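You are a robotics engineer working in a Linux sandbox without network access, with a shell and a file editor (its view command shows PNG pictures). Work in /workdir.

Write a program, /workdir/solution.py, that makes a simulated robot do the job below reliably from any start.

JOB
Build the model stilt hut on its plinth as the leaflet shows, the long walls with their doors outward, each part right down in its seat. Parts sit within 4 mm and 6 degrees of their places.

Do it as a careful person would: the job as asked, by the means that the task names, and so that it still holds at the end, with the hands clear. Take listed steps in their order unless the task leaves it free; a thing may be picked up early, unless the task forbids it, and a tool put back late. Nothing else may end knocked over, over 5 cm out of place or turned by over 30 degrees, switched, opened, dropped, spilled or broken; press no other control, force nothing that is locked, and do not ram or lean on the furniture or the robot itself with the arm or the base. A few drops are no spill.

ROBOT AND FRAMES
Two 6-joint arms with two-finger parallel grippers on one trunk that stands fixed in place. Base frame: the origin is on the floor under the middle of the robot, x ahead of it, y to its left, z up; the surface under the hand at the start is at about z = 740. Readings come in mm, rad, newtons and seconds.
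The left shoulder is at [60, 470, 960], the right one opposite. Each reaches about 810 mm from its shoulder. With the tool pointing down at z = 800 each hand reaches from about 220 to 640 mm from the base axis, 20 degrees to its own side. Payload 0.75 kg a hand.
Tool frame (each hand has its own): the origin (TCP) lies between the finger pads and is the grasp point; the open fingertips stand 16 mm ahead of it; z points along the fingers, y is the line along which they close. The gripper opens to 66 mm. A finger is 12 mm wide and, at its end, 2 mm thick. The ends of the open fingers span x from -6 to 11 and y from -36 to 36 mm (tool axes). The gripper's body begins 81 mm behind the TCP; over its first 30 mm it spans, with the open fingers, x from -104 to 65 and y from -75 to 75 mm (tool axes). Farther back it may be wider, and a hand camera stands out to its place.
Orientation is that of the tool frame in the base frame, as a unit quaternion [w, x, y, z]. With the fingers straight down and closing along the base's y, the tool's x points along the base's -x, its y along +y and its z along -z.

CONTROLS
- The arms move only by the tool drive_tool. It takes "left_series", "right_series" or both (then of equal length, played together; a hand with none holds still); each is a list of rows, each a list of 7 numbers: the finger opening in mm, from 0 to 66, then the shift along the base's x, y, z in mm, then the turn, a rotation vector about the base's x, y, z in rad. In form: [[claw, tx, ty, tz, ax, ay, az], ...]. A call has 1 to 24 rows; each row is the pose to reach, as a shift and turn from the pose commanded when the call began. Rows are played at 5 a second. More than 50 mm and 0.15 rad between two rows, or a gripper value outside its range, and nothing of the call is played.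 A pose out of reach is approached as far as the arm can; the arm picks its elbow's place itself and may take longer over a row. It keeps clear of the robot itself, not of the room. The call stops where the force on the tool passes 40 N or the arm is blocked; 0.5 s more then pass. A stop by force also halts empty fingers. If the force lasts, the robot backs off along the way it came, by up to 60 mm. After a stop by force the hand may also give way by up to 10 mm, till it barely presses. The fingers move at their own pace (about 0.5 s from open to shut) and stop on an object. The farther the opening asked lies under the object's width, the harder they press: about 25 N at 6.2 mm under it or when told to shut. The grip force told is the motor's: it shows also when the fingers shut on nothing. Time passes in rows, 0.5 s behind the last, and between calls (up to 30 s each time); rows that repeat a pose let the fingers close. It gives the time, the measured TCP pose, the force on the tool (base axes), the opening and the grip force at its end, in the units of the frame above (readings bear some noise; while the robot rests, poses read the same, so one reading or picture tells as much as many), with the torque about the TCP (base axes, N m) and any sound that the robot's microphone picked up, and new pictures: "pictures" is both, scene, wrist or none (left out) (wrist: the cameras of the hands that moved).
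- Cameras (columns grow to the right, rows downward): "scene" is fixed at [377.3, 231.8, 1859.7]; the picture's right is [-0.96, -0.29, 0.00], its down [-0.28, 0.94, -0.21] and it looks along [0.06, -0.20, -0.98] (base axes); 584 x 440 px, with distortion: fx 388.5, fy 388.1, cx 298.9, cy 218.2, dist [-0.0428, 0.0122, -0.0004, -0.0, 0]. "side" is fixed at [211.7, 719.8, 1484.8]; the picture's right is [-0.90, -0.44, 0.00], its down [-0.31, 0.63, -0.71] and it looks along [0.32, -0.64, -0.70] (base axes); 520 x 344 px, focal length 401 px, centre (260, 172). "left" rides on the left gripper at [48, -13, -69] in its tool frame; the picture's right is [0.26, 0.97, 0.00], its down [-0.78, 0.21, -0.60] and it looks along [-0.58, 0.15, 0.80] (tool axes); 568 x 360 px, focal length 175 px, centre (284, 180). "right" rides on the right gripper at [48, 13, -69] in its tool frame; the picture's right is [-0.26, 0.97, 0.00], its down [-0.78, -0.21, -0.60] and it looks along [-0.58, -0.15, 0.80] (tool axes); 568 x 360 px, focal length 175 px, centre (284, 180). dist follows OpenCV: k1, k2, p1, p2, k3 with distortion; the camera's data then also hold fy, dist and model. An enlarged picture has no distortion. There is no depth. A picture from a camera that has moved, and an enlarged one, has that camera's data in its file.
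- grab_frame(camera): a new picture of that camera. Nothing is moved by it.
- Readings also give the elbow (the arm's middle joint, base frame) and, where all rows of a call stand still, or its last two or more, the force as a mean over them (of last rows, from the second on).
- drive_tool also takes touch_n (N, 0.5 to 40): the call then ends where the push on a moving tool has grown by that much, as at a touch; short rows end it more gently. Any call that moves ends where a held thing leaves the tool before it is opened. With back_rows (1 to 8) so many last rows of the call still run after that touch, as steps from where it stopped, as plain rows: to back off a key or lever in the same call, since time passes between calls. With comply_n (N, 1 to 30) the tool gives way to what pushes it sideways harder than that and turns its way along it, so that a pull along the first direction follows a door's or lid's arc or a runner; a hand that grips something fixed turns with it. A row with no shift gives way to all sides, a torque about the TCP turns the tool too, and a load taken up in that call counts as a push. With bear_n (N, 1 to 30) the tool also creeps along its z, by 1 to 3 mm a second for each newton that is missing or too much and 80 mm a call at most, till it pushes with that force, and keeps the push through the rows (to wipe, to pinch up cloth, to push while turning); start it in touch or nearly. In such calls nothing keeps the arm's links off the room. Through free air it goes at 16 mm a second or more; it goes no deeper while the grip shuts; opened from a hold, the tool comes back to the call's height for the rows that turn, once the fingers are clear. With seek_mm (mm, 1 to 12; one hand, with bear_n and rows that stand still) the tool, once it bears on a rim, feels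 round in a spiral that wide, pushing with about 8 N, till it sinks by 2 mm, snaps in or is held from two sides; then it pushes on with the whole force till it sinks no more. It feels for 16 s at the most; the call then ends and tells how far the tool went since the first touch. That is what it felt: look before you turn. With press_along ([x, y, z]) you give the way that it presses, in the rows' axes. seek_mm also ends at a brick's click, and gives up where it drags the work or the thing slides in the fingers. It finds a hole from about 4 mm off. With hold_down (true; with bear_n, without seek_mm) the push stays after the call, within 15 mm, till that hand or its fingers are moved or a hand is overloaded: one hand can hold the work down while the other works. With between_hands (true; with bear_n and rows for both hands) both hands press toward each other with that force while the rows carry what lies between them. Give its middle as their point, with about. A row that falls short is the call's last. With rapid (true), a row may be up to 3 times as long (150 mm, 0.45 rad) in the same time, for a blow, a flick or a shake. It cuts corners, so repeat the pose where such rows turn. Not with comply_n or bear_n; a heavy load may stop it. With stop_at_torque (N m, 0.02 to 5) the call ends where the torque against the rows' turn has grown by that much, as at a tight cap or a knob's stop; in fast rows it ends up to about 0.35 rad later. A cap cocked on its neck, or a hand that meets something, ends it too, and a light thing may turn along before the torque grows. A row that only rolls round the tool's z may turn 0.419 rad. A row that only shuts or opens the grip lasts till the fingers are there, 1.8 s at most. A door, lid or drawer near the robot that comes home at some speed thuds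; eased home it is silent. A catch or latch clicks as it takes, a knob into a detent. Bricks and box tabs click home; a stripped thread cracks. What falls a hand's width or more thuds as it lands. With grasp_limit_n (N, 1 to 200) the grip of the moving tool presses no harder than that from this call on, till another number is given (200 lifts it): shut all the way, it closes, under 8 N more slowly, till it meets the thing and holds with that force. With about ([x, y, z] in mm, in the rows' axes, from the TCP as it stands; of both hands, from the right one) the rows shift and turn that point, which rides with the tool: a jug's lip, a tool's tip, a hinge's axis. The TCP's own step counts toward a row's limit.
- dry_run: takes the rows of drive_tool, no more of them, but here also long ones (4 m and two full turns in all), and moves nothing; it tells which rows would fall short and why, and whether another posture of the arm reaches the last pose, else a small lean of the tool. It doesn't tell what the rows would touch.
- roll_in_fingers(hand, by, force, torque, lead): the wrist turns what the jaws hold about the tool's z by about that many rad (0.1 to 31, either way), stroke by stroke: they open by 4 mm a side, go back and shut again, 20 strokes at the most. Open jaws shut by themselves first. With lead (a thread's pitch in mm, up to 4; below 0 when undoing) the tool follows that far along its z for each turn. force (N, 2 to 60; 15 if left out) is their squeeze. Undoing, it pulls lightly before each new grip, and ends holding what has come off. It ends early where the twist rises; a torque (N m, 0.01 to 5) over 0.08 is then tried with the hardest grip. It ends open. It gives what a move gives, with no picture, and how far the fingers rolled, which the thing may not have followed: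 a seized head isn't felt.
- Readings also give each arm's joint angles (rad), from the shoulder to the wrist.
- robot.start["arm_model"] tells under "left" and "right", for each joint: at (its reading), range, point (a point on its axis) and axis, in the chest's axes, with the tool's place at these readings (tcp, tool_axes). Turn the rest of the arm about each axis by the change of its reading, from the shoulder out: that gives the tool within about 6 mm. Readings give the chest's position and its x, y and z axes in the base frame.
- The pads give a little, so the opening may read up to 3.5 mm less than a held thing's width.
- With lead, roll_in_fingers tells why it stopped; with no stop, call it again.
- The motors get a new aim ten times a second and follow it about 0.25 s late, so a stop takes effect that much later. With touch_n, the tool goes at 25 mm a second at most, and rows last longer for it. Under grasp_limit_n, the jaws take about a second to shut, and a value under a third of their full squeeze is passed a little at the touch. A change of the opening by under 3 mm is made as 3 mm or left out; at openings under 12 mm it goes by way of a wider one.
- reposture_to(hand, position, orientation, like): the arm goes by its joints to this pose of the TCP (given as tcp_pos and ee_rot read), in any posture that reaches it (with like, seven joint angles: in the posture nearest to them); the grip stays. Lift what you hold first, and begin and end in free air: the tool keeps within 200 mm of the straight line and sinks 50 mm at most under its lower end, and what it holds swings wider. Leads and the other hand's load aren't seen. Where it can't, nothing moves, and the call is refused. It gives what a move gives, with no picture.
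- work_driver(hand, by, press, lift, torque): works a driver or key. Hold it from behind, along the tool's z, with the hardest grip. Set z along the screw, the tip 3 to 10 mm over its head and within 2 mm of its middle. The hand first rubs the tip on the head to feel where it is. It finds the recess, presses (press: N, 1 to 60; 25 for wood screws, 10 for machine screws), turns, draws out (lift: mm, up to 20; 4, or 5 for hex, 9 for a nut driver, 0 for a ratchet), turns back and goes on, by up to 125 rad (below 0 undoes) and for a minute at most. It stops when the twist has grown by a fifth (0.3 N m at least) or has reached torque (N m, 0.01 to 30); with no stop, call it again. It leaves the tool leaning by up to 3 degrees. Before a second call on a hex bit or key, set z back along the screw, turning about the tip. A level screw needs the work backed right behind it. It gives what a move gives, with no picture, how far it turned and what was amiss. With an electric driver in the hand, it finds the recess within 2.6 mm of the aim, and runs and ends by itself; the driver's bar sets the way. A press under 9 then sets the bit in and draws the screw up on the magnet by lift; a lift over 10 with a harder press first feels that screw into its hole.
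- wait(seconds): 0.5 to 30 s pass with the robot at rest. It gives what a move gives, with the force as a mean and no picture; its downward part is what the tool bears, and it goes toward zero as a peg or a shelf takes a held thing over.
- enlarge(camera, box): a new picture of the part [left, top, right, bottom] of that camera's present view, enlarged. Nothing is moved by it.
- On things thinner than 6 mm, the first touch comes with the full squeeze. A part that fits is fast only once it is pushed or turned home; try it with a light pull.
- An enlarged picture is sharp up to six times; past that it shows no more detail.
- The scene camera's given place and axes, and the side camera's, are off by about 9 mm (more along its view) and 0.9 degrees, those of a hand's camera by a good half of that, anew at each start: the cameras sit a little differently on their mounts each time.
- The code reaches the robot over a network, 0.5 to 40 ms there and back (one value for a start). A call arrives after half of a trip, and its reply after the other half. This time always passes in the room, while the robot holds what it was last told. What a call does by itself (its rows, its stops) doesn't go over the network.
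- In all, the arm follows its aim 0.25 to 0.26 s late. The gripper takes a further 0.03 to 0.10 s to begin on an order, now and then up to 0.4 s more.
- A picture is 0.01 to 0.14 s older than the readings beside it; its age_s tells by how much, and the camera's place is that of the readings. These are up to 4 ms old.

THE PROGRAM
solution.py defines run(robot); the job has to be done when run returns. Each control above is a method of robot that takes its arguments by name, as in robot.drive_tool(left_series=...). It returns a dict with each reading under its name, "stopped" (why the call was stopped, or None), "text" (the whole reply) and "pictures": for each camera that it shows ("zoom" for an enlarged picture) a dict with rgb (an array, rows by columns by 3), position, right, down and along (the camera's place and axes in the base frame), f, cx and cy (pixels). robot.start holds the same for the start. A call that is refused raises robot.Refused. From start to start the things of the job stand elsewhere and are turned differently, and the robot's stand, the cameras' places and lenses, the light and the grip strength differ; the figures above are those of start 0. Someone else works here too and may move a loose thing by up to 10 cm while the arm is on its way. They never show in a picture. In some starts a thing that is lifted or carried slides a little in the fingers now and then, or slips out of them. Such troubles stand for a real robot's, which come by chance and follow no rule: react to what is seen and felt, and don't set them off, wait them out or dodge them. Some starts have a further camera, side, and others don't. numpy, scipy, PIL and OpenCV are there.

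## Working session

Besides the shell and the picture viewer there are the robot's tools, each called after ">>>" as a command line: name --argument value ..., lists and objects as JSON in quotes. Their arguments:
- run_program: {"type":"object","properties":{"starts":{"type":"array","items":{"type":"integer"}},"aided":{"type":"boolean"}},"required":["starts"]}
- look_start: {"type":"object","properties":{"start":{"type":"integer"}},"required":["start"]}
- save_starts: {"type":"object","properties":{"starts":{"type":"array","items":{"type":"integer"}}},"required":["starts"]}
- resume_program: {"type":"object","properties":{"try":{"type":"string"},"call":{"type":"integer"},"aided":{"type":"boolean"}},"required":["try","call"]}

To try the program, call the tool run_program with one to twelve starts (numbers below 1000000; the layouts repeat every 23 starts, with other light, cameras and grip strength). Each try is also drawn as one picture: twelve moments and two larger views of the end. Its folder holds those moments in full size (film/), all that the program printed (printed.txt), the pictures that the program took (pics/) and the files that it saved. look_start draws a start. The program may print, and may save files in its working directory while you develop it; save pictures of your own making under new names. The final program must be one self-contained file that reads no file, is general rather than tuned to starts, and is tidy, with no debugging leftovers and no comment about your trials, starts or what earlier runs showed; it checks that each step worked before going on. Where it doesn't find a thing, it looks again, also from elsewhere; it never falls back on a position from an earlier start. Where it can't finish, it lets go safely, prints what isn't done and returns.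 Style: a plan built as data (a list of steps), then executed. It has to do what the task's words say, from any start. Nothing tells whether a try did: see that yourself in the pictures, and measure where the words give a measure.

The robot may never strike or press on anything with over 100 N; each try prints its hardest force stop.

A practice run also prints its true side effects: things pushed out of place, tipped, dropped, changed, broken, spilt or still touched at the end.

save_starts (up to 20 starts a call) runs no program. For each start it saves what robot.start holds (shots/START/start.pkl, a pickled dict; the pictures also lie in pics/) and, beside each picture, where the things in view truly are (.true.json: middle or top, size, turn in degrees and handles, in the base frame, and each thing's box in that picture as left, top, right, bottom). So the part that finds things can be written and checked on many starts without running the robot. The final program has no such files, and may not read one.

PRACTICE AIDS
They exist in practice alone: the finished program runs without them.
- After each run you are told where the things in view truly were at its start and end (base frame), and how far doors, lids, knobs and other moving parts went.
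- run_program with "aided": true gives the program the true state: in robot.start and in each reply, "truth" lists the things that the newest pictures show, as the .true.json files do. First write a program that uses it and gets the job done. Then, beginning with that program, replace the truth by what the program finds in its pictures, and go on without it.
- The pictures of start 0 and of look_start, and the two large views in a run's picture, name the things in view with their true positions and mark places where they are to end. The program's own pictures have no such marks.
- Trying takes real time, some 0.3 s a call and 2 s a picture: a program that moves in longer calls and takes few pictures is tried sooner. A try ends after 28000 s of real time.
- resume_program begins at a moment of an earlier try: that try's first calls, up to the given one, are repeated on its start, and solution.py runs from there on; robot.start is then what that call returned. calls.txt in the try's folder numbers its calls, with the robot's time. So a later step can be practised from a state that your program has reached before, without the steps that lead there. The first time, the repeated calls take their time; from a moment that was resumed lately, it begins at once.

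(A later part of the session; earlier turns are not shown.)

View /workdir/v/a.jpg

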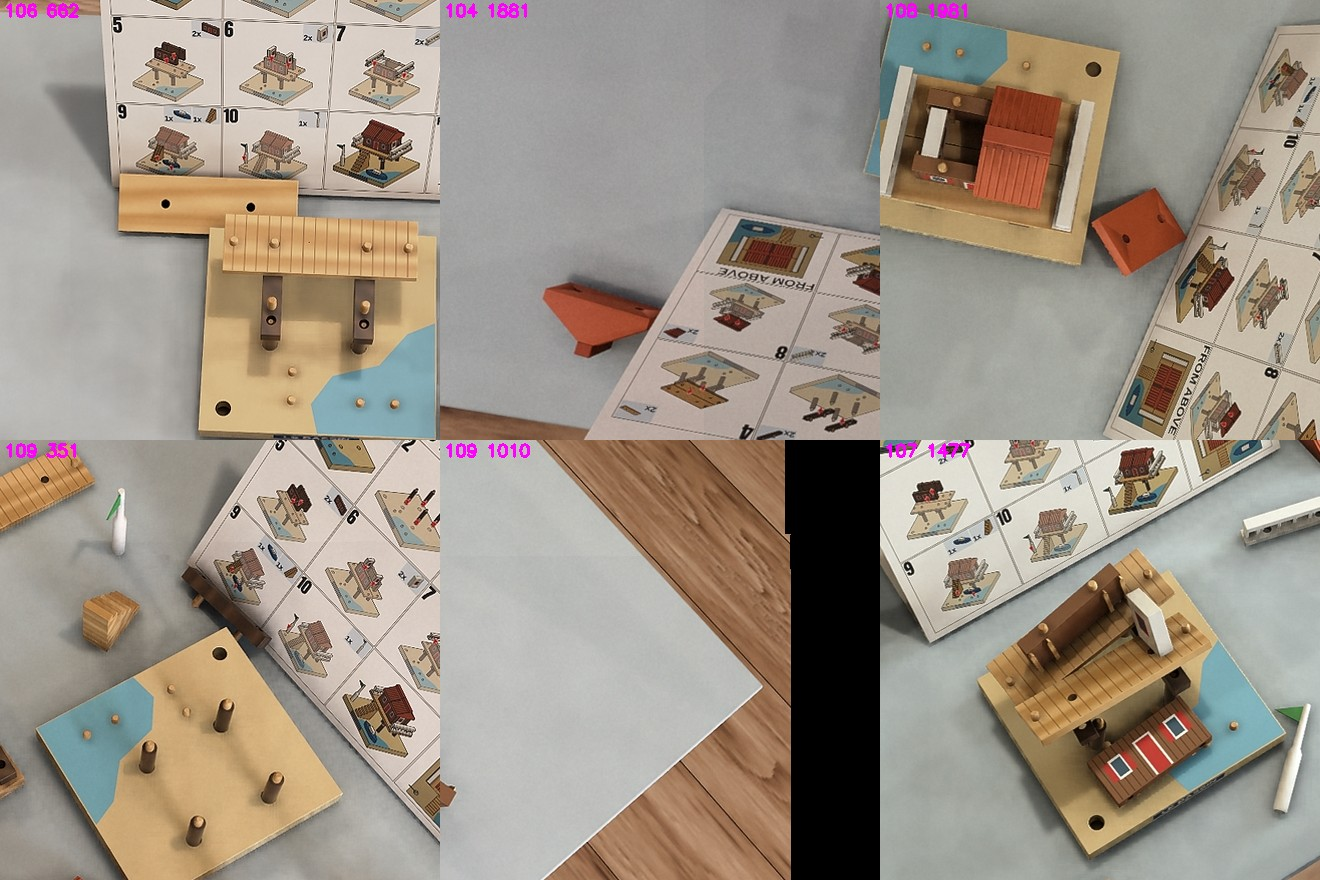

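```bash
cd /workdir && echo '{}' > dev/cfg.json && wc -l dev/m*.py && cat dev/build.py dev/head.txt dev/runner.py && ls runs | tail -20
```

```text
   346 dev/m10_choose.py
   411 dev/m11_build.py
   132 dev/m1_math.py
   116 dev/m2_solid.py
   218 dev/m3_kit.py
   289 dev/m4_vision.py
   253 dev/m5_find.py
   250 dev/m6_arm.py
   255 dev/m7_site.py
   221 dev/m8_plan.py
   413 dev/m9_hand.py
  2904 total
"concatenates the modules into one self-contained file"
import re,glob,sys
parts=[]
for f in sorted(glob.glob('/workdir/dev/m[0-9]*_*.py'),key=lambda f:int(re.search(r'/m(\d+)_',f).group(1))):
    lines=[l for l in open(f).read().split('\n') if not re.match(r'from m\d+_\w+ import \*',l) and not l.rstrip().endswith('# dev')]
    parts.append('\n'.join(lines).strip('\n'))
head=open('/workdir/dev/head.txt').read()
open(sys.argv[1] if len(sys.argv)>1 else '/workdir/solution.py','w').write(head+'\n\n\n'.join(parts)+'\n')
"""Builds the model stilt hut on its plinth, in the order of the leaflet.

The kit's shapes are fitted to the pictures, which gives a map of the table, the true poses of the hands and the way
a part sits in the fingers. The plan (make_plan) is a list of steps. Each step checks its own result and, after any
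trouble, is begun again from a fresh look at the table.
"""
import sys; sys.path.insert(0,'/workdir/dev')
from m11_build import *
import harness, traceback, os, json
def run(robot):
    cfg=json.load(open('/workdir/dev/cfg.json'))
    robot=harness.Counting(robot); first=0
    if robot.start['t']>0:
        first=cfg['step']; b,robot.n=harness.load(robot,'/workdir/runs/%s/ck%02d.pkl'%(cfg['run'],first))
    else: b=Builder(robot)
    robot.builder=b; robot.chaos=cfg.get('chaos')
    plan=make_plan(b)
    for i,step in list(enumerate(plan))[first:cfg.get('last',99)]:
        harness.save(robot,(b,robot.n),'ck%02d.pkl'%i); note('STEP',i,step.title.replace(' ','_')[-12:],'call',robot.n)
        try:
            if not carry_out(b,step): note('TROUBLE gave up'); print('gave up',step.title); break
        except Exception: note(traceback.format_exc()); print('crash'); break
047_start1006
047_start1007
047_start1008
047_start1009
047_start1010
047_start65
048_start1002
048_start1010
048_start55
048_start56
048_start65
048_start68
049_start55
050_start55
051_start104
051_start106
051_start107
051_start108
051_start109
051_start92
```

```bash
cd /workdir && cat dev/m1_math.py dev/m2_solid.py dev/m3_kit.py
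```

```text
import collections
import functools
import itertools
import math

import cv2
import numpy as np
from scipy.spatial import ConvexHull
from scipy.spatial.transform import Rotation

# ---------------------------------------------------------------- poses

UP = np.array([0.0, 0.0, 1.0])
DEG = math.pi / 180


def rot(vector):
    return cv2.Rodrigues(np.asarray(vector, float))[0]


def rot_y(angle):
    c, s = math.cos(angle), math.sin(angle)
    return np.array([[c, 0, s], [0, 1.0, 0], [-s, 0, c]])


def rot_z(angle):
    c, s = math.cos(angle), math.sin(angle)
    return np.array([[c, -s, 0], [s, c, 0], [0, 0, 1.0]])


def rot_vector(matrix):
    return Rotation.from_matrix(matrix).as_rotvec()


def pose(position=(0, 0, 0), rotation=np.eye(3)):
    m = np.eye(4)
    m[:3, :3], m[:3, 3] = rotation, position
    return m


def upright(x, y, z, yaw=0.0):
    return pose((x, y, z), rot_z(yaw))


def inverse(m):
    return pose(-m[:3, :3].T @ m[:3, 3], m[:3, :3].T)


def apply(m, points):
    return np.asarray(points, float) @ m[:3, :3].T + m[:3, 3]


def placed(poses, points):
    """Points in each of many poses."""
    return points @ poses[..., :3, :3].swapaxes(-1, -2) + poses[..., None, :3, 3]


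def shifted(m, shift):
    return pose(m[:3, 3] + shift, m[:3, :3])


def nudge(twist):
    return pose(twist[:3], rot(twist[3:]))


def twist_between(a, b):
    """The twist, in a's own axes, that takes pose a to pose b."""
    d = inverse(a) @ b
    return np.r_[d[:3, 3], rot_vector(d[:3, :3])]


def gap_between(a, b):
    """The shift and turn, in base axes, that take pose a to pose b."""
    return np.r_[b[:3, 3] - a[:3, 3], rot_vector(b[:3, :3] @ a[:3, :3].T)]


def blend(a, b, share):
    gap = gap_between(a, b) * share
    return pose(a[:3, 3] + gap[:3], rot(gap[3:]) @ a[:3, :3])


def yaw_of(m):
    return math.atan2(m[1, 0] - m[0, 1], m[0, 0] + m[1, 1])


def lean_of(m):
    return math.acos(min(1.0, max(-1.0, m[2, 2])))


def wrap(angle):
    return (angle + math.pi) % (2 * math.pi) - math.pi


def norm(v):
    return float(np.linalg.norm(v))


def unit(v):
    return v / (np.linalg.norm(v, axis=-1, keepdims=True) + 1e-12)


def spread(shift, turn, rise=None, lean=None):
    """Covariance of a pose: sideways mm, degrees about z, mm along z, degrees of lean."""
    rise = shift if rise is None else rise
    lean = turn if lean is None else lean
    return np.diag(np.square([shift, shift, rise, lean * DEG, lean * DEG, turn * DEG]))


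def carried(covariance, m):
    """The covariance of a pose, given in the axes of a frame that lies at m in it."""
    adjoint = np.kron(np.eye(2), m[:3, :3])
    adjoint[:3, 3:] = np.cross(m[:3, 3], m[:3, :3].T).T
    return adjoint @ covariance @ adjoint.T


class Frame:
    """A pose that rides on another."""

    def __init__(self, local, parent=None):
        self.local, self.parent = local, parent

    @property
    def world(self):
        return self.local if self.parent is None else self.parent.world @ self.local

    def rides_on(self, other):
        return self is other or (self.parent is not None and self.parent.rides_on(other))

    def attach(self, parent):
        world = self.world
        self.parent = parent
        self.local = world if parent is None else inverse(parent.world) @ world
from m1_math import *
# ---------------------------------------------------------------- shapes

COLOURS = dict(
    table=(165, 172, 176), sand=(210, 186, 139), water=(121, 172, 190), peg=(201, 163, 115),
    dark=(77, 60, 51), deck=(186, 145, 95), rack=(172, 128, 90), wall=(128, 90, 65),
    rib=(160, 120, 80), white=(237, 234, 232), red=(167, 79, 54), blue=(62, 115, 160),
    green=(55, 125, 70), pane=(70, 80, 92), frame=(150, 62, 58), hole=(48, 38, 26), black=(30, 29, 30),
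    paper=(190, 187, 180), shaded=(160, 158, 156))
MATERIALS = list(COLOURS)
UNKNOWN = -1


class Solid:
    """A convex body skinned over rings of corners; of a round one only the outline shows, and a thin one is given a berth."""

    def __init__(self, rings, material, round_=False, paint=False, drawn=True, berth=0.0):
        rings = np.asarray(rings, float)
        k, n = rings.shape[:2]
        self.corners = rings.reshape(-1, 3)
        self.material, self.paint, self.round, self.berth = MATERIALS.index(material), paint, round_, berth
        self.middle = self.corners.mean(0)
        self.radius = np.linalg.norm(self.corners - self.middle, axis=1).max()
        after = np.roll(rings, -1, axis=1)
        sides = np.cross(after[1:] - rings[:-1], rings[1:] - after[:-1]).reshape(-1, 3)
        caps = [np.cross(rings[i], after[i]).sum(0) for i in (0, -1)]
        anchors = np.vstack([(rings[1:] + rings[:-1] + after[1:] + after[:-1]).reshape(-1, 3) / 4,
                             rings[0].mean(0), rings[-1].mean(0)])
        normals = unit(np.vstack([sides, caps]))
        self.normals = normals * np.sign(((anchors - self.middle) * normals).sum(1))[:, None]
        self.offsets = (self.normals * anchors).sum(1)
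        bottom, top, edges = (k - 1) * n, (k - 1) * n + 1, []
        for i, j in itertools.product(range(k), range(n)):
            below = bottom if i == 0 else (i - 1) * n + j
            above = top if i == k - 1 else i * n + j
            if not paint:
                edges.append((rings[i, j], after[i, j], below, above, round_ and 0 < i < k - 1))
                if i < k - 1:
                    edges.append((rings[i, j], rings[i + 1, j], i * n + (j - 1) % n, above, round_))
            elif i == k - 1:
                edges.append((rings[i, j], after[i, j], top, top, False))
        self.edges = [(a, b, self.normals[f], self.normals[g], soft) for a, b, f, g, soft in edges if drawn]


def ring(outline, z):
    return [(x, y, z) for x, y in outline]


def rectangle(x0, x1, y0, y1):
    return [(x0, y0), (x1, y0), (x1, y1), (x0, y1)]


def circle(x, y, diameter, sides=20):
    angles = (np.arange(sides) + 0.5) * 2 * math.pi / sides
    radius = diameter / (1 + math.cos(math.pi / sides))
    return np.c_[x + radius * np.cos(angles), y + radius * np.sin(angles)]


def box(x0, x1, y0, y1, z0, z1, material, **kind):
    outline = rectangle(x0, x1, y0, y1)
    return Solid([ring(outline, z0), ring(outline, z1)], material, **kind)


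def turned(x, y, profile, material):
    return Solid([ring(circle(x, y, d), z) for z, d in profile], material, round_=True)


def patch(outline, z, material):
    return Solid([ring(outline, z - 0.02), ring(outline, z + 0.03)], material, paint=True)


def panel(axis, at, a0, a1, z0, z1, material, layer=1):
    """A painted rectangle on the upright face that lies at this x (axis 0) or y (axis 1)."""
    rings = [[(d, a, z) if axis == 0 else (a, d, z) for a, z in rectangle(a0, a1, z0, z1)]
             for d in (at, at + math.copysign(0.03 * layer, at))]
    return Solid(rings, material, paint=True)


class Shape:
    """Solids together, with their edges cut into short pieces."""

    def __init__(self, solids):
        self.solids = solids
        corners = np.vstack([s.corners for s in solids])
        self.low, self.high = corners.min(0), corners.max(0)
        self.middle = (self.low + self.high) / 2
        self.radius = norm(self.high - self.low) / 2
        self.corners, self.core = corners, solids[0].middle
        massive = [s for s in solids if not s.paint]
        self.centre = np.average([s.middle for s in massive], 0, [ConvexHull(s.corners).volume for s in massive])
        self.hull = ConvexHull(np.vstack([s.corners for s in massive])).equations
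        edges = [(i, *e) for i, s in enumerate(solids) for e in s.edges]
        self.drawn = bool(edges)
        if edges:
            owner, self.first, self.last, left, right, soft = (np.array(c) for c in zip(*edges))
            cuts = np.ceil(np.linalg.norm(self.last - self.first, axis=1) / 8 + 1e-6).astype(int)
            self.edge = np.repeat(np.arange(len(edges)), cuts)
            self.share = np.concatenate([np.arange(c) / c for c in cuts])
            self.step = ((self.last - self.first) / cuts[:, None])[self.edge]
            self.start = self.first[self.edge] + self.share[:, None] * (self.last - self.first)[self.edge]
            self.owner, self.left, self.right, self.soft = (a[self.edge] for a in (owner, left, right, soft))


class Body(Frame):
    def __init__(self, name, shape, local, parent=None, tumbled=False):
        super().__init__(local, parent)
        self.name, self.shape, self.home = name, shape, local
        self.sure, self.tumbled, self.support, self.vote = True, tumbled, 0.0, 0.0

    @property
    def corners(self):
        return apply(self.world, self.shape.corners)

    @property
    def middle(self):
        return apply(self.world, self.shape.middle)
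from m2_solid import *
# ---------------------------------------------------------------- the kit (mm; each part stands on z = 0)

TABLE_Z = 740.0
PLINTH_TOP, SOCKET_DEPTH = 24.1, 18.0
HUT_X, HUT_Y = -4.5, 27.5
SPAN, HALF_BAY, RAIL_X = 42.1, 28.6, 79.3
STILT_TOP, BEAM_TOP, DECK_TOP, WALL_TOP, RIB_TOP = 66.0, 13.7, 7.7, 49.8, 46.0
FLAG_SOCKET = (-87.6, -80.8)
BOAT_PEGS, STAIR_PEGS = [(39.9, -70.6), (71.9, -70.6)], [(-24.6, -42.7), (-24.6, -70.8)]
STAIRS_AT = (-24.6, -62.8)
BOTH = (-1, 1)


def peg(x, y, foot, top):
    return turned(x, y, [(foot, 8.0), (top - 2.3, 8.0), (top, 5.3)], "peg")


def hole(x, y, z, diameter):
    return patch(circle(x, y, diameter), z + 0.02, "hole")


def plinth_solids():
    shore = [(110, 12.5), (83.2, -0.1), (57.2, -32.5), (13.45, -44.8), (-6, -73.2), (0.8, -102.5)]
    sockets = [(HUT_X + i * SPAN, HUT_Y + j * SPAN) for i in BOTH for j in BOTH] + [FLAG_SOCKET]
    return ([box(-110, 110, -102.5, 102.5, 0, PLINTH_TOP, "sand")]
            + [patch([(110, -102.5)] + bay, PLINTH_TOP, "water") for bay in (shore[:3], shore[2:])]
            + [hole(x, y, PLINTH_TOP, 14.5) for x, y in sockets]
            + [peg(x, y, PLINTH_TOP, PLINTH_TOP + 7) for x, y in BOAT_PEGS + STAIR_PEGS])


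def stilt_solids():
    return [turned(0, 0, [(0, 11.2), (2.3, 13.9), (STILT_TOP, 13.9)], "dark"), peg(0, 0, STILT_TOP, 77)]


def beam_solids():
    return ([box(-8.95, 8.95, -56.6, 56.6, 0, BEAM_TOP, "dark")] + [hole(0, s * SPAN, BEAM_TOP, 8.7) for s in BOTH]
            + [peg(0, s * HALF_BAY, BEAM_TOP, 29.4) for s in BOTH])


def deck_solids():
    return ([box(-88.2, 88.2, -28.15, 28.15, 0, DECK_TOP, "deck")] + [hole(s * SPAN, 0, DECK_TOP, 8.7) for s in BOTH]
            + [peg(s * RAIL_X, 0, DECK_TOP, 15.05) for s in BOTH])


def wall_solids():
    face = 7.05
    solids = [box(-53.9, 53.9, -face, face, 0, WALL_TOP, "wall"),
              panel(1, -face, -9.8, 9.8, 0.4, 39.4, "white"), panel(1, -face, -7.4, 7.4, 0.4, 36.9, "frame", 2)]
    for s in BOTH:
        solids += [peg(s * HALF_BAY, 0, WALL_TOP, 57.3),
                   box(s * 30.7, s * 34.4, face, 10.55, 0, RIB_TOP, "rib"),
                   box(s * 49.85, s * 53.3, face, 10.55, 0, RIB_TOP, "rib"),
                   panel(1, -face, s * 18.4, s * 45.5, 17.1, 37.8, "frame"),
                   panel(1, -face, s * 24.7, s * 39.15, 17.1, 37.8, "white", 2),
                   panel(1, -face, s * 26.6, s * 37.25, 19.0, 35.9, "pane", 3)]
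    return solids


def end_solids():
    return [box(-6.95, 6.95, -20.65, 20.65, 0, 49, "white")] + [panel(0, s * 6.95, -9, 9, 17.2, 37.3, "frame") for s in BOTH]


def railing_solids():
    posts = [box(-2.25, 2.25, y - 2.25, y + 2.25, 7.6, 24.1, "shaded") for y in (0, 17.1, -17.1, 40.3, -40.3, 52.4, -52.4)]
    return ([box(-5.85, 5.85, -55, 55, 24.1, 31.8, "white"), box(-8, 8, -55, 55, 0, 7.6, "shaded")]
            + [hole(0, s * HALF_BAY, 7.6, 8.7) for s in BOTH] + posts)


def roof_solids():
    gable = [(-47.2, 0), (47.2, 0), (47.2, 8.7), (6.8, 33.9), (-6.8, 33.9), (-47.2, 8.7)]
    return [Solid([[(s * 27.85, y, z) for y, z in gable] for s in BOTH], "red"), box(-27.6, 27.6, -6.8, 6.8, 33.9, 44.4, "red")]


def boat_solids():
    side = [(1, 0), (0.74, 0.68), (0.44, 1), (-0.44, 1), (-0.74, 0.68)]
    hull = [(s * 45.9 * a, s * 13 * b) for s in BOTH for a, b in side]
    return [Solid([ring(hull, 0), ring(hull, 14.1)], "blue", round_=True), box(-13.8, 13.8, -7.8, 7.8, 14.1, 23.2, "white")]


def stairs_solids():
    return [box(-15, 15, -30.2 + 8.66 * i, 30.2, 9.87 * i, 9.87 * (i + 1), "deck") for i in range(7)]


def flag_solids():
    pennant = Solid([[(-3, s, 93.4), (-3, s, 109), (-29.9, s, 101.2)] for s in BOTH], "green", berth=2.5)
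    return [turned(0, 0, [(0, 11.2), (2.3, 13.8), (60.6, 13.8), (68.9, 6.6)], "white"), turned(0, 0, [(68.9, 6.6), (111.9, 6.6)], "white"), pennant]


def rack_solids():
    return [box(-110.25, 110.25, -22.05, 22.05, 0, 17.7, "rack")] + [hole(46 * i, 0, 17.7, 15.7) for i in range(-2, 3)]


def leaflet_solids():
    board = [(0, 2.5), (3, 0.5), (153, 259), (150, 261)]
    return [Solid([[(x, s * 212, z) for x, z in board] for s in BOTH], "paper")]


def table_solids():
    return [box(-300, 300, -600, 600, -25, 0, "table")]


SHAPES = {name: Shape(make()) for name, make in dict(
    plinth=plinth_solids, rack=rack_solids, stilt=stilt_solids, beam=beam_solids, deck=deck_solids, wall=wall_solids,
    end=end_solids, railing=railing_solids, roof=roof_solids, boat=boat_solids, stairs=stairs_solids,
    flag=flag_solids, leaflet=leaflet_solids, table=table_solids).items()}
TWOFOLD = {"rack", "stilt", "beam", "deck", "end", "railing", "roof", "boat"}
KIT = dict(deck=2, roof=2, beam=2, wall=2, stairs=1, boat=1, railing=2, end=2, flag=1, stilt=4)
RACK_FLOOR = 4.0
SIDES, ENDS, TOP = [(1, 0, 0), (-1, 0, 0)], [(0, 1, 0), (0, -1, 0)], [(0, 0, 1)]
OTHER_FACES = dict(
    stilt=SIDES[:1], flag=[(math.cos(a * DEG), math.sin(a * DEG), 0) for a in (-101, -54, 0, 54, 101)], beam=SIDES + ENDS,
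    deck=[(0, 0.3, 1)], wall=ENDS + SIDES, end=SIDES + ENDS + TOP, railing=SIDES + ENDS + TOP, boat=ENDS + TOP,
    roof=SIDES + [(0, 1, 1), (0, -1, 1)], stairs=SIDES + [(0, 1, 0), (0, -1, 1)])


def resting(shape, down):
    """The pose in which a shape rests on the table, on the firm face of its hull that looks most nearly this way."""
    normals, offsets = shape.hull[:, :3], shape.hull[:, 3]
    feet = shape.centre - normals * (normals @ shape.centre + offsets)[:, None]
    firm = shape.hull[(feet @ normals.T + offsets).max(1) < 0.01]
    face = firm[np.argmax(firm[:, :3] @ down)]
    return pose((0, 0, TABLE_Z - face[3]), Rotation.align_vectors([-UP], [face[:3]])[0].as_matrix())


STANDING = upright(0, 0, TABLE_Z)
RESTS = {kind: [STANDING] + [resting(SHAPES[kind], down) for down in faces] for kind, faces in OTHER_FACES.items()}


class Seat:
    """A part's place on the plinth, how deep it sinks into it, and the seats that guide it at points (x, y).

    On its way down the part passes gates: a height and the play along x and y there."""

    def __init__(self, label, kind, x, y, z, depth, guides=(), yaw=0.0):
        self.label, self.kind, self.depth, self.guides = label, kind, depth, guides
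        self.place, self.part, self.spare = upright(x, y, z, yaw), None, min(depth - 4.5, 38.0)
        self.tippy, self.push = kind == "railing", dict(railing=3.0, end=4.0).get(kind, 6.5)
        self.gates = [(depth, (9.0, 0.9)), (RIB_TOP, (0.8, 9.0))] if kind == "end" else [(depth, (1.4, 1.4))]
        self.top = max(s.corners[:, 2].max() for s in SHAPES[kind].solids if (s.corners[:, :2].min(0) * s.corners[:, :2].max(0) < 0).all())
        turns = 24 if kind == "stilt" else 2 if kind in TWOFOLD else 1
        self.variants = [self.place @ upright(0, 0, 0, 2 * math.pi * i / turns) for i in range(turns)]


def leaflet_stages():
    """The seats, grouped and ordered as the leaflet's steps."""
    across, along = {-1: "left", 1: "right"}, {-1: "front", 1: "back"}
    foot = PLINTH_TOP - SOCKET_DEPTH
    floor = foot + STILT_TOP + BEAM_TOP + DECK_TOP
    at = lambda x, y: (HUT_X + x, HUT_Y + y)
    stilts = {(i, j): Seat(f"{along[j]} {across[i]} stilt", "stilt", *at(i * SPAN, j * SPAN), foot, SOCKET_DEPTH)
              for i in BOTH for j in BOTH}
    beams = {i: Seat(f"{across[i]} beam", "beam", *at(i * SPAN, 0), foot + STILT_TOP, 11.0,
                     [(stilts[i, j], at(i * SPAN, j * SPAN)) for j in BOTH]) for i in BOTH}
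    on_beams = lambda j: [(beams[i], at(i * SPAN, j * HALF_BAY)) for i in BOTH]
    decks = {j: Seat(f"{along[j]} deck board", "deck", *at(0, j * HALF_BAY), floor - DECK_TOP, 15.7, on_beams(j)) for j in BOTH}
    walls = {j: Seat(f"{along[j]} long wall", "wall", *at(0, j * HALF_BAY), floor, 8.0, on_beams(j), (j + 1) * math.pi / 2)
             for j in BOTH}
    between = lambda guides, x: [(guides[j], at(x, j * HALF_BAY)) for j in BOTH]
    ends = [Seat(f"{across[i]} end wall", "end", *at(i * SPAN, 0), floor, WALL_TOP, between(walls, i * SPAN)) for i in BOTH]
    railings = [Seat(f"{across[i]} railing", "railing", *at(i * RAIL_X, 0), floor, 7.35, between(decks, i * RAIL_X)) for i in BOTH]
    roofs = [Seat(f"{across[i]} roof half", "roof", *at(i * HALF_BAY, 0), floor + WALL_TOP, 7.5, between(walls, i * HALF_BAY))
             for i in BOTH]
    yard = [Seat("boat", "boat", *np.mean(BOAT_PEGS, 0), PLINTH_TOP, 7.0), Seat("stairs", "stairs", *STAIRS_AT, PLINTH_TOP, 7.0)]
    flag = [Seat("flagpole", "flag", *FLAG_SOCKET, foot, SOCKET_DEPTH)]
    return [list(stilts.values()), list(beams.values()), list(decks.values()), list(walls.values()), ends, railings, roofs, yard, flag]


CLEARING = Shape([box(-110, 110, -110, 110, 0, 50, "table", drawn=False)])
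SWEPT = Shape([box(-120, 120, -113, 113, 0, 50, "table", drawn=False)])
HANDOVER = Body("handover", Shape([box(250, 420, -130, 130, 0, 50, "table", drawn=False)]), STANDING)
PLATFORM = Body("platform", Shape([box(-300, 195, -620, 620, 700, 838, "black", drawn=False)]), np.eye(4))


class Relief:
    """The height of all that stands on the table, on a grid of millimetres."""

    def __init__(self, bodies, low=(100, -760), size=(880, 1520)):
        self.low, self.grown = np.array(low), {0: np.full(size, TABLE_Z, np.float32)}
        for body in bodies:
            world = body.world
            for solid in body.shape.solids:
                if not solid.paint:
                    self.raise_by(solid, world)

    def raise_by(self, solid, world):
        corners, height = apply(world, solid.corners)[:, :2] - self.low, self.grown[0]
        ends = corners.min(0) - solid.berth, corners.max(0) + 1 + solid.berth
        first, last = (np.clip(np.rint(end), 0, height.shape).astype(int) for end in ends)
        x, y = np.meshgrid(*(np.arange(a, b, dtype=np.float32) + c for a, b, c in zip(first, last, self.low)), indexing="ij")
        top, bottom = np.full(x.shape, np.inf), np.full(x.shape, -np.inf)
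        normals = solid.normals @ world[:3, :3].T
        for normal, offset in zip(normals, solid.offsets + solid.berth * np.hypot(normals[:, 0], normals[:, 1])):
            level = (offset + normal @ world[:3, 3] - normal[0] * x - normal[1] * y) / math.copysign(max(abs(normal[2]), 1e-6), normal[2])
            top, bottom = (np.minimum(top, level), bottom) if math.copysign(1, normal[2]) > 0 else (top, np.maximum(bottom, level))
        cells = height[first[0]:last[0], first[1]:last[1]]
        cells[top >= bottom] = np.maximum(cells, top)[top >= bottom]

    def heights(self, points, margin):
        """The greatest height within a margin round each point."""
        pitch = 1 if margin < 9 else 4
        if margin not in self.grown:
            cells = cv2.dilate(self.grown[0], np.ones((pitch, pitch)))[pitch // 2::pitch, pitch // 2::pitch]
            self.grown[margin] = cv2.dilate(cells, cv2.getStructuringElement(cv2.MORPH_ELLIPSE, (2 * (margin // pitch) + 1,) * 2))
        height = self.grown[margin]
        x, y = (np.clip(((points[..., i] - self.low[i] + 0.5) / pitch).astype(np.int32), 0, height.shape[i] - 1) for i in (0, 1))
        return height[x, y]

    def lift(self, points, margin, over):
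        """By how much each cloud of points has to rise to keep a margin sideways and another one upward."""
        return (self.heights(points, margin) + over - points[..., 2]).max(-1)

    def overhang(self, shape, place):
        """How far the weight of a shape at a place hangs outside the points at which it is borne."""
        points = apply(place, shape.start)
        gaps = points[:, 2] - self.heights(points, 4)
        borne = cv2.convexHull(points[gaps < max(gaps.min(), 0) + 5, :2].astype(np.float32))
        return max(-cv2.pointPolygonTest(borne, apply(place, shape.centre)[:2].tolist(), True), 0)
```

```bash
cd /workdir && cat dev/m4_vision.py
```

```text
from m2_solid import *
# ---------------------------------------------------------------- fitting shapes to pictures

DARK_LEVEL = 20.0
PALETTE = np.array(list(COLOURS.values()), float)


class Shot:
    """A picture without distortion and the frame of the camera that took it."""

    def __init__(self, picture, frame):
        self.frame, self.rgb = frame, picture["rgb"]
        self.f, self.centre = picture["f"], np.array([picture["cx"], picture["cy"]]) - 0.5
        self.size = np.array(self.rgb.shape[1::-1])
        self.slopes = {}

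    def pixels(self, points):
        """Pixels of points given in the camera's own axes."""
        return self.centre + self.f * points[..., :2] / np.maximum(points[..., 2:], 1e-3)

    def project(self, points):
        return self.pixels(apply(inverse(self.frame.world), points))

    def rays(self, pixels):
        return np.c_[(pixels - self.centre) / self.f, np.ones(len(pixels))]

    def on_level(self, pixels, z):
        camera = self.frame.world
        rays = self.rays(np.atleast_2d(pixels)) @ camera[:3, :3].T
        return camera[:3, 3] + rays * ((z - camera[2, 3]) / rays[:, 2])[:, None]

    def holds(self, pixels, margin=0.0):
        return ((pixels >= margin) & (pixels <= self.size - 1 - margin)).all(-1)

    def slope(self, blur):
        """The change of tone along the columns and along the rows, and the brightness."""
        if blur not in self.slopes:
            soft = cv2.GaussianBlur(self.rgb.astype(np.float32), (0, 0), blur) + DARK_LEVEL
            gain = (1.2 + 2.0 * blur) / 8
            self.slopes[blur] = [cv2.Sobel(soft, -1, dx, 1 - dx, scale=gain) / soft for dx in (1, 0)]
            self.slopes[blur].append(cv2.cvtColor(soft, cv2.COLOR_RGB2GRAY))
        return self.slopes[blur]


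def look_up(image, pixels):
    grid = pixels.astype(np.float32)
    return cv2.remap(image, grid[..., 0], grid[..., 1], cv2.INTER_LINEAR, borderMode=cv2.BORDER_CONSTANT)


class Hits:
    """What the rays through some pixels meet first."""

    def __init__(self, shot, bodies, pixels):
        count, camera = len(pixels), shot.frame.world
        rays = shot.rays(pixels)
        heading = unit(rays)
        self.depth, self.normal = np.full(count, np.inf), np.zeros((count, 3))
        self.body, self.solid, self.material = (np.full(count, UNKNOWN) for _ in range(3))
        self.round, self.drawn = np.zeros(count, bool), np.ones(count, bool)
        for b, body in enumerate(bodies):
            world = body.world
            eye = inverse(world) @ camera
            near = self.toward(heading @ eye[:3, :3].T, eye[:3, 3], body.shape)
            if not len(near):
                continue
            local = rays[near] @ eye[:3, :3].T
            local_heading = unit(local)
            for s, solid in enumerate(body.shape.solids):
                some = self.toward(local_heading, eye[:3, 3], solid)
                if not len(some):
                    continue
                rate = local[some] @ solid.normals.T
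                at = (solid.offsets - solid.normals @ eye[:3, 3]) / np.where(abs(rate) < 1e-12, 1e-12, rate)
                entries = np.where(rate < 0, at, -np.inf)
                face, entry = entries.argmax(1), entries.max(1)
                hit = (entry > 0) & (entry < np.where(rate >= 0, at, np.inf).min(1)) & (entry < self.depth[near[some]])
                rows = near[some[hit]]
                self.depth[rows], self.body[rows], self.solid[rows] = entry[hit], b, s
                self.material[rows], self.round[rows], self.drawn[rows] = solid.material, solid.round, bool(solid.edges)
                self.normal[rows] = solid.normals[face[hit]] @ world[:3, :3].T
        light = 0.63 + 0.37 * self.normal[:, 2]
        self.tone = np.log(PALETTE[self.material] * light[:, None] + DARK_LEVEL)

    @staticmethod
    def toward(heading, eye, thing):
        way = thing.middle - eye
        clear = way @ way - thing.radius ** 2
        return np.flatnonzero(heading @ way > math.sqrt(clear)) if clear > 0 else np.arange(len(heading))


class Outline:
    """Points on the visible edges of some bodies, with the change of tone expected across each."""

    def __init__(self, shot, bodies, others=(), spacing=4.0):
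        self.shot, self.bodies = shot, list(bodies)
        camera = shot.frame.world
        columns = [self.sample(b, body, camera, spacing) for b, body in enumerate(self.bodies) if body.shape.drawn]
        body, solid, piece, along, local, seen, across = (np.concatenate(c) for c in zip(*columns))
        pixel, count = shot.pixels(seen), len(body)
        hits = Hits(shot, self.bodies + [o for o in others if o not in self.bodies],
                    np.vstack([pixel - 1.5 * across, pixel + 1.5 * across]))
        a, b = slice(0, count), slice(count, None)
        slack = 0.6 + 8 * seen[:, 2] / shot.f
        own = [(hits.body[i] == body) & (hits.solid[i] == solid) for i in (a, b)]
        hidden = [~mine & (hits.depth[i] < seen[:, 2] - slack) for mine, i in zip(own, (a, b))]
        alike = hits.material[a] == hits.material[b]
        flush = ((hits.normal[a] * hits.normal[b]).sum(1) > 0.9) & alike
        keep = (own[0] | own[1]) & ~hidden[0] & ~hidden[1] & ~flush & hits.drawn[a] & hits.drawn[b]
        known = (hits.material[a] != UNKNOWN) & (hits.material[b] != UNKNOWN)
        change = hits.tone[b] - hits.tone[a]
        colour = np.log(PALETTE[hits.material[b]] / PALETTE[hits.material[a]])
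        contrast = np.maximum(3 * np.linalg.norm(colour - colour.mean(1, keepdims=True), axis=1),
                              np.minimum(np.linalg.norm(change, axis=1), np.linalg.norm(colour, axis=1)))
        signed = known & ~alike & (contrast > 0.7)
        keep &= ~(known & (np.maximum(PALETTE[hits.material[a], 0], PALETTE[hits.material[b], 0]) < 80) & (hits.body[a] != hits.body[b]))
        self.body, self.piece, self.along, self.local = body[keep], piece[keep], along[keep], local[keep]
        self.seen, self.pixel, self.across = seen[keep], pixel[keep], across[keep]
        self.change, self.signed = change[keep], signed[keep]
        self.weight = np.where(signed, 1.0, np.where(alike, 0.4, 0.6))[keep]

    def sample(self, index, body, camera, spacing):
        shape, shot = body.shape, self.shot
        view = inverse(camera) @ body.world
        way = inverse(view)[:3, 3] - shape.start
        left, right = (way * shape.left).sum(1) > 0, (way * shape.right).sum(1) > 0
        pieces = np.flatnonzero(np.where(shape.soft, left != right, left | right))
        first, last = apply(view, shape.start[pieces]), apply(view, shape.start[pieces] + shape.step[pieces])
        p, q = shot.pixels(first), shot.pixels(last)
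        inside = (first[:, 2] > 8) & (last[:, 2] > 8) & (shot.holds(p) | shot.holds(q))
        pieces, run = pieces[inside], (q - p)[inside]
        length = np.linalg.norm(run, axis=1)
        ends = np.cumsum(length)
        marks = np.arange(spacing / 2, ends[-1] if len(ends) else 0, spacing)
        which = np.searchsorted(ends, marks)
        along = 1 - (ends[which] - marks) / length[which]
        piece = pieces[which]
        local = shape.start[piece] + along[:, None] * shape.step[piece]
        seen = apply(view, local)
        across = unit(run[which])[:, ::-1] * (1, -1)
        keep = shot.holds(shot.pixels(seen), 3)
        return [c[keep] for c in (np.full(len(piece), index), shape.owner[piece], piece, along, local, seen, across)]

    def motion(self, free):
        """How each point moves in the picture with the twists of the free frames: points x 2 x twists."""
        camera, count = self.shot.frame.world, len(self.body)
        x, y, z = self.seen.T
        lens = self.shot.f / z[:, None, None] * np.stack([np.c_[np.ones(count), np.zeros(count), -x / z],
                                                          np.c_[np.zeros(count), np.ones(count), -y / z]], 1)
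        out = np.zeros((count, 2, 6 * len(free)))
        for i, frame in enumerate(free):
            sign = np.array([int(b.rides_on(frame)) - int(self.shot.frame.rides_on(frame)) for b in self.bodies])
            rows = np.flatnonzero(sign[self.body])
            if len(rows):
                view = inverse(frame.world) @ camera
                shift = sign[self.body[rows], None, None] * lens[rows] @ view[:3, :3].T
                out[rows, :, 6 * i:6 * i + 3] = shift
                out[rows, :, 6 * i + 3:6 * i + 6] = np.cross(apply(view, self.seen[rows])[:, None], shift)
        return out

    def response(self, pixels, blur, rows=slice(None)):
        """How much the picture at these pixels (points x tries x 2) looks like each point's edge."""
        by_column, by_row, _ = self.shot.slope(blur)
        across = self.across[rows, None].astype(np.float32)
        step = look_up(by_column, pixels), look_up(by_row, pixels)
        change = step[0] * across[..., :1] + step[1] * across[..., 1:]
        askew = step[0] * across[..., 1:] - step[1] * across[..., :1]
        size2 = np.einsum("ijk,ijk->ij", change, change) + 1e-9
        size = np.sqrt(size2) * (size2 / (size2 + np.einsum("ijk,ijk->ij", askew, askew))) ** 2
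        stress = lambda c: c - 0.6 * c.mean(-1, keepdims=True)
        stressed = stress(change)
        match = np.einsum("ijk,ik->ij", stressed, unit(stress(self.change[rows])).astype(np.float32))
        match /= np.sqrt(np.einsum("ijk,ijk->ij", stressed, stressed)) + 1e-9
        return size * np.where(self.signed[rows, None], np.clip(0.35 + 0.75 * match, 0, 1) ** 2, 1.0)

    def find_edges(self, reach):
        """Notes the likeliest edges across each point, within reach pixels."""
        offsets = np.arange(-reach - 1, reach + 2, dtype=float)
        self.offset, self.strength = np.zeros((len(self.body), 3)), np.zeros((len(self.body), 3))
        if not len(self.body):
            return
        pixels = self.pixel[:, None] + offsets[:, None] * self.across[:, None]
        relative = self.response(pixels, 0.9)
        step = relative * look_up(self.shot.slope(0.9)[2], pixels)
        before, at, after = step[:, :-2], step[:, 1:-1], step[:, 2:]
        peaks = np.where((at > before) & (at >= after), relative[:, 1:-1], 0)
        best = np.argsort(-peaks, axis=1)[:, :3]
        before, at, after, peaks = (np.take_along_axis(v, best, 1) for v in (before, at, after, peaks))
        between = 0.5 * (after - before) / (2 * at - before - after + 1e-9)
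        self.offset = offsets[1:-1][best] + np.clip(between, -0.5, 0.5)
        self.strength = saturate(peaks) * np.sqrt(peaks / (peaks[:, :1] + 1e-9))


def saturate(response):
    return response ** 2 / (response ** 2 + 0.1 ** 2)


class Fit:
    """Moves the free frames (frame: covariance of its present pose) till the bodies' edges lie on the pictures'."""

    NOISE = 2.5

    def __init__(self, views, free, others=(), spacing=4.0):
        self.views, self.others, self.spacing = views, list(others), spacing
        self.free = list(free)
        self.origin = [f.local.copy() for f in self.free]
        self.prior = np.zeros((6 * len(free),) * 2)
        for i, frame in enumerate(self.free):
            self.prior[6 * i:6 * i + 6, 6 * i:6 * i + 6] = np.linalg.inv(free[frame])
        self.information, self.outlines = self.prior, []

    def moved(self):
        return np.concatenate([twist_between(o, f.local) for o, f in zip(self.origin, self.free)] + [[]])

    def move(self, twists):
        for frame, twist in zip(self.free, twists.reshape(-1, 6)):
            frame.local = frame.local @ nudge(twist)

    def trace(self, spacing):
        outlines = [Outline(shot, bodies, self.others, spacing) for shot, bodies in self.views]
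        return [o for o in outlines if len(o.body)]

    def search(self, blurs=(6.0, 3.0), tries=700, points=260):
        """Tries many poses drawn from the prior, drawing nearer to the best ones."""
        random = np.random.default_rng(0)
        outlines = self.trace(2 * self.spacing)
        total = sum(len(o.body) for o in outlines)
        if total < 10:
            return self
        rows = [np.flatnonzero(random.random(len(o.body)) < points * o.weight / (0.7 * total)) for o in outlines]
        sets = [(o, r, o.motion(self.free)[r]) for o, r in zip(outlines, rows) if len(r)]
        root, moved = np.linalg.cholesky(np.linalg.inv(self.prior)), self.moved()
        mean, cover = np.linalg.solve(root, moved), np.eye(len(root))
        for blur in np.repeat(blurs, 3):
            draws = random.multivariate_normal(mean, cover, tries, method="cholesky")
            draws[0] = mean
            twists = draws @ root.T - moved
            score = -0.002 * points * np.square(draws).sum(1)
            for o, r, motion in sets:
                pixels = o.pixel[r, None] + (motion @ twists.T).transpose(0, 2, 1)
                response = o.response(pixels, float(blur), r)
                score += o.weight[r] @ (response / (response + 0.25))
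            best = draws[np.argsort(-score)[:tries // 20]]
            mean, cover = best[:tries // 100].mean(0), 0.85 * np.cov(best.T) + 0.15 * cover
        self.move(root @ mean - moved)
        return self

    def settle(self, reaches=(10, 4)):
        """Pulls the edges onto the nearest like edges of the pictures, ever more choosily."""
        for reach in reaches:
            self.outlines = self.trace(self.spacing)
            if not self.outlines:
                break
            for o in self.outlines:
                o.find_edges(reach)
            slope = np.vstack([np.einsum("ij,ijk->ik", o.across, o.motion(self.free)) for o in self.outlines])
            offset, strength, weight = (np.concatenate([getattr(o, a) for o in self.outlines])
                                        for a in ("offset", "strength", "weight"))
            moved, twists = self.moved(), np.zeros(slope.shape[1])
            for width in np.geomspace(max(reach / 2, 1.0), max(reach / 8, 0.9), 9):
                error = offset - (slope @ twists)[:, None]
                belief = strength * np.exp(-0.5 * (error / width) ** 2)
                belief *= (weight / (belief.sum(1) + 0.15) / self.NOISE ** 2)[:, None]
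                self.information = self.prior + slope.T @ (slope * belief.sum(1)[:, None])
                twists = np.linalg.solve(self.information, slope.T @ (belief * offset).sum(1) - self.prior @ moved)
            self.move(twists)
            error = offset - (slope @ twists)[:, None]
            found = np.minimum(1, 1.25 * (strength * np.exp(-0.5 * (error / 1.3) ** 2)).max(1))
            for o, part in zip(self.outlines, np.split(found, np.cumsum([len(o.body) for o in self.outlines]))):
                o.found = part
        return self

    def support(self, *bodies):
        """The share of these bodies' edges that the pictures show, and the number of points behind it."""
        found = total = 0.0
        for o in self.outlines:
            weight = o.weight ** 2 * np.array([b in bodies for b in o.bodies])[o.body]
            found, total = found + weight @ o.found, total + weight.sum()
        return found / (total + 1e-9), total

    def covariance(self, frame):
        i = 6 * self.free.index(frame)
        return np.linalg.inv(self.information)[i:i + 6, i:i + 6]

    def evidence(self, frame, floor):
        """The pose of a free frame and its covariance as the pictures alone give them, no surer than the floor."""
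        i = 6 * self.free.index(frame)
        both, prior = np.linalg.inv(self.covariance(frame)), self.prior[i:i + 6, i:i + 6]
        covariance = np.linalg.inv(both - 0.999 * prior)
        return frame.local @ nudge(covariance @ prior @ self.moved()[i:i + 6] * 0.999), covariance + floor
```

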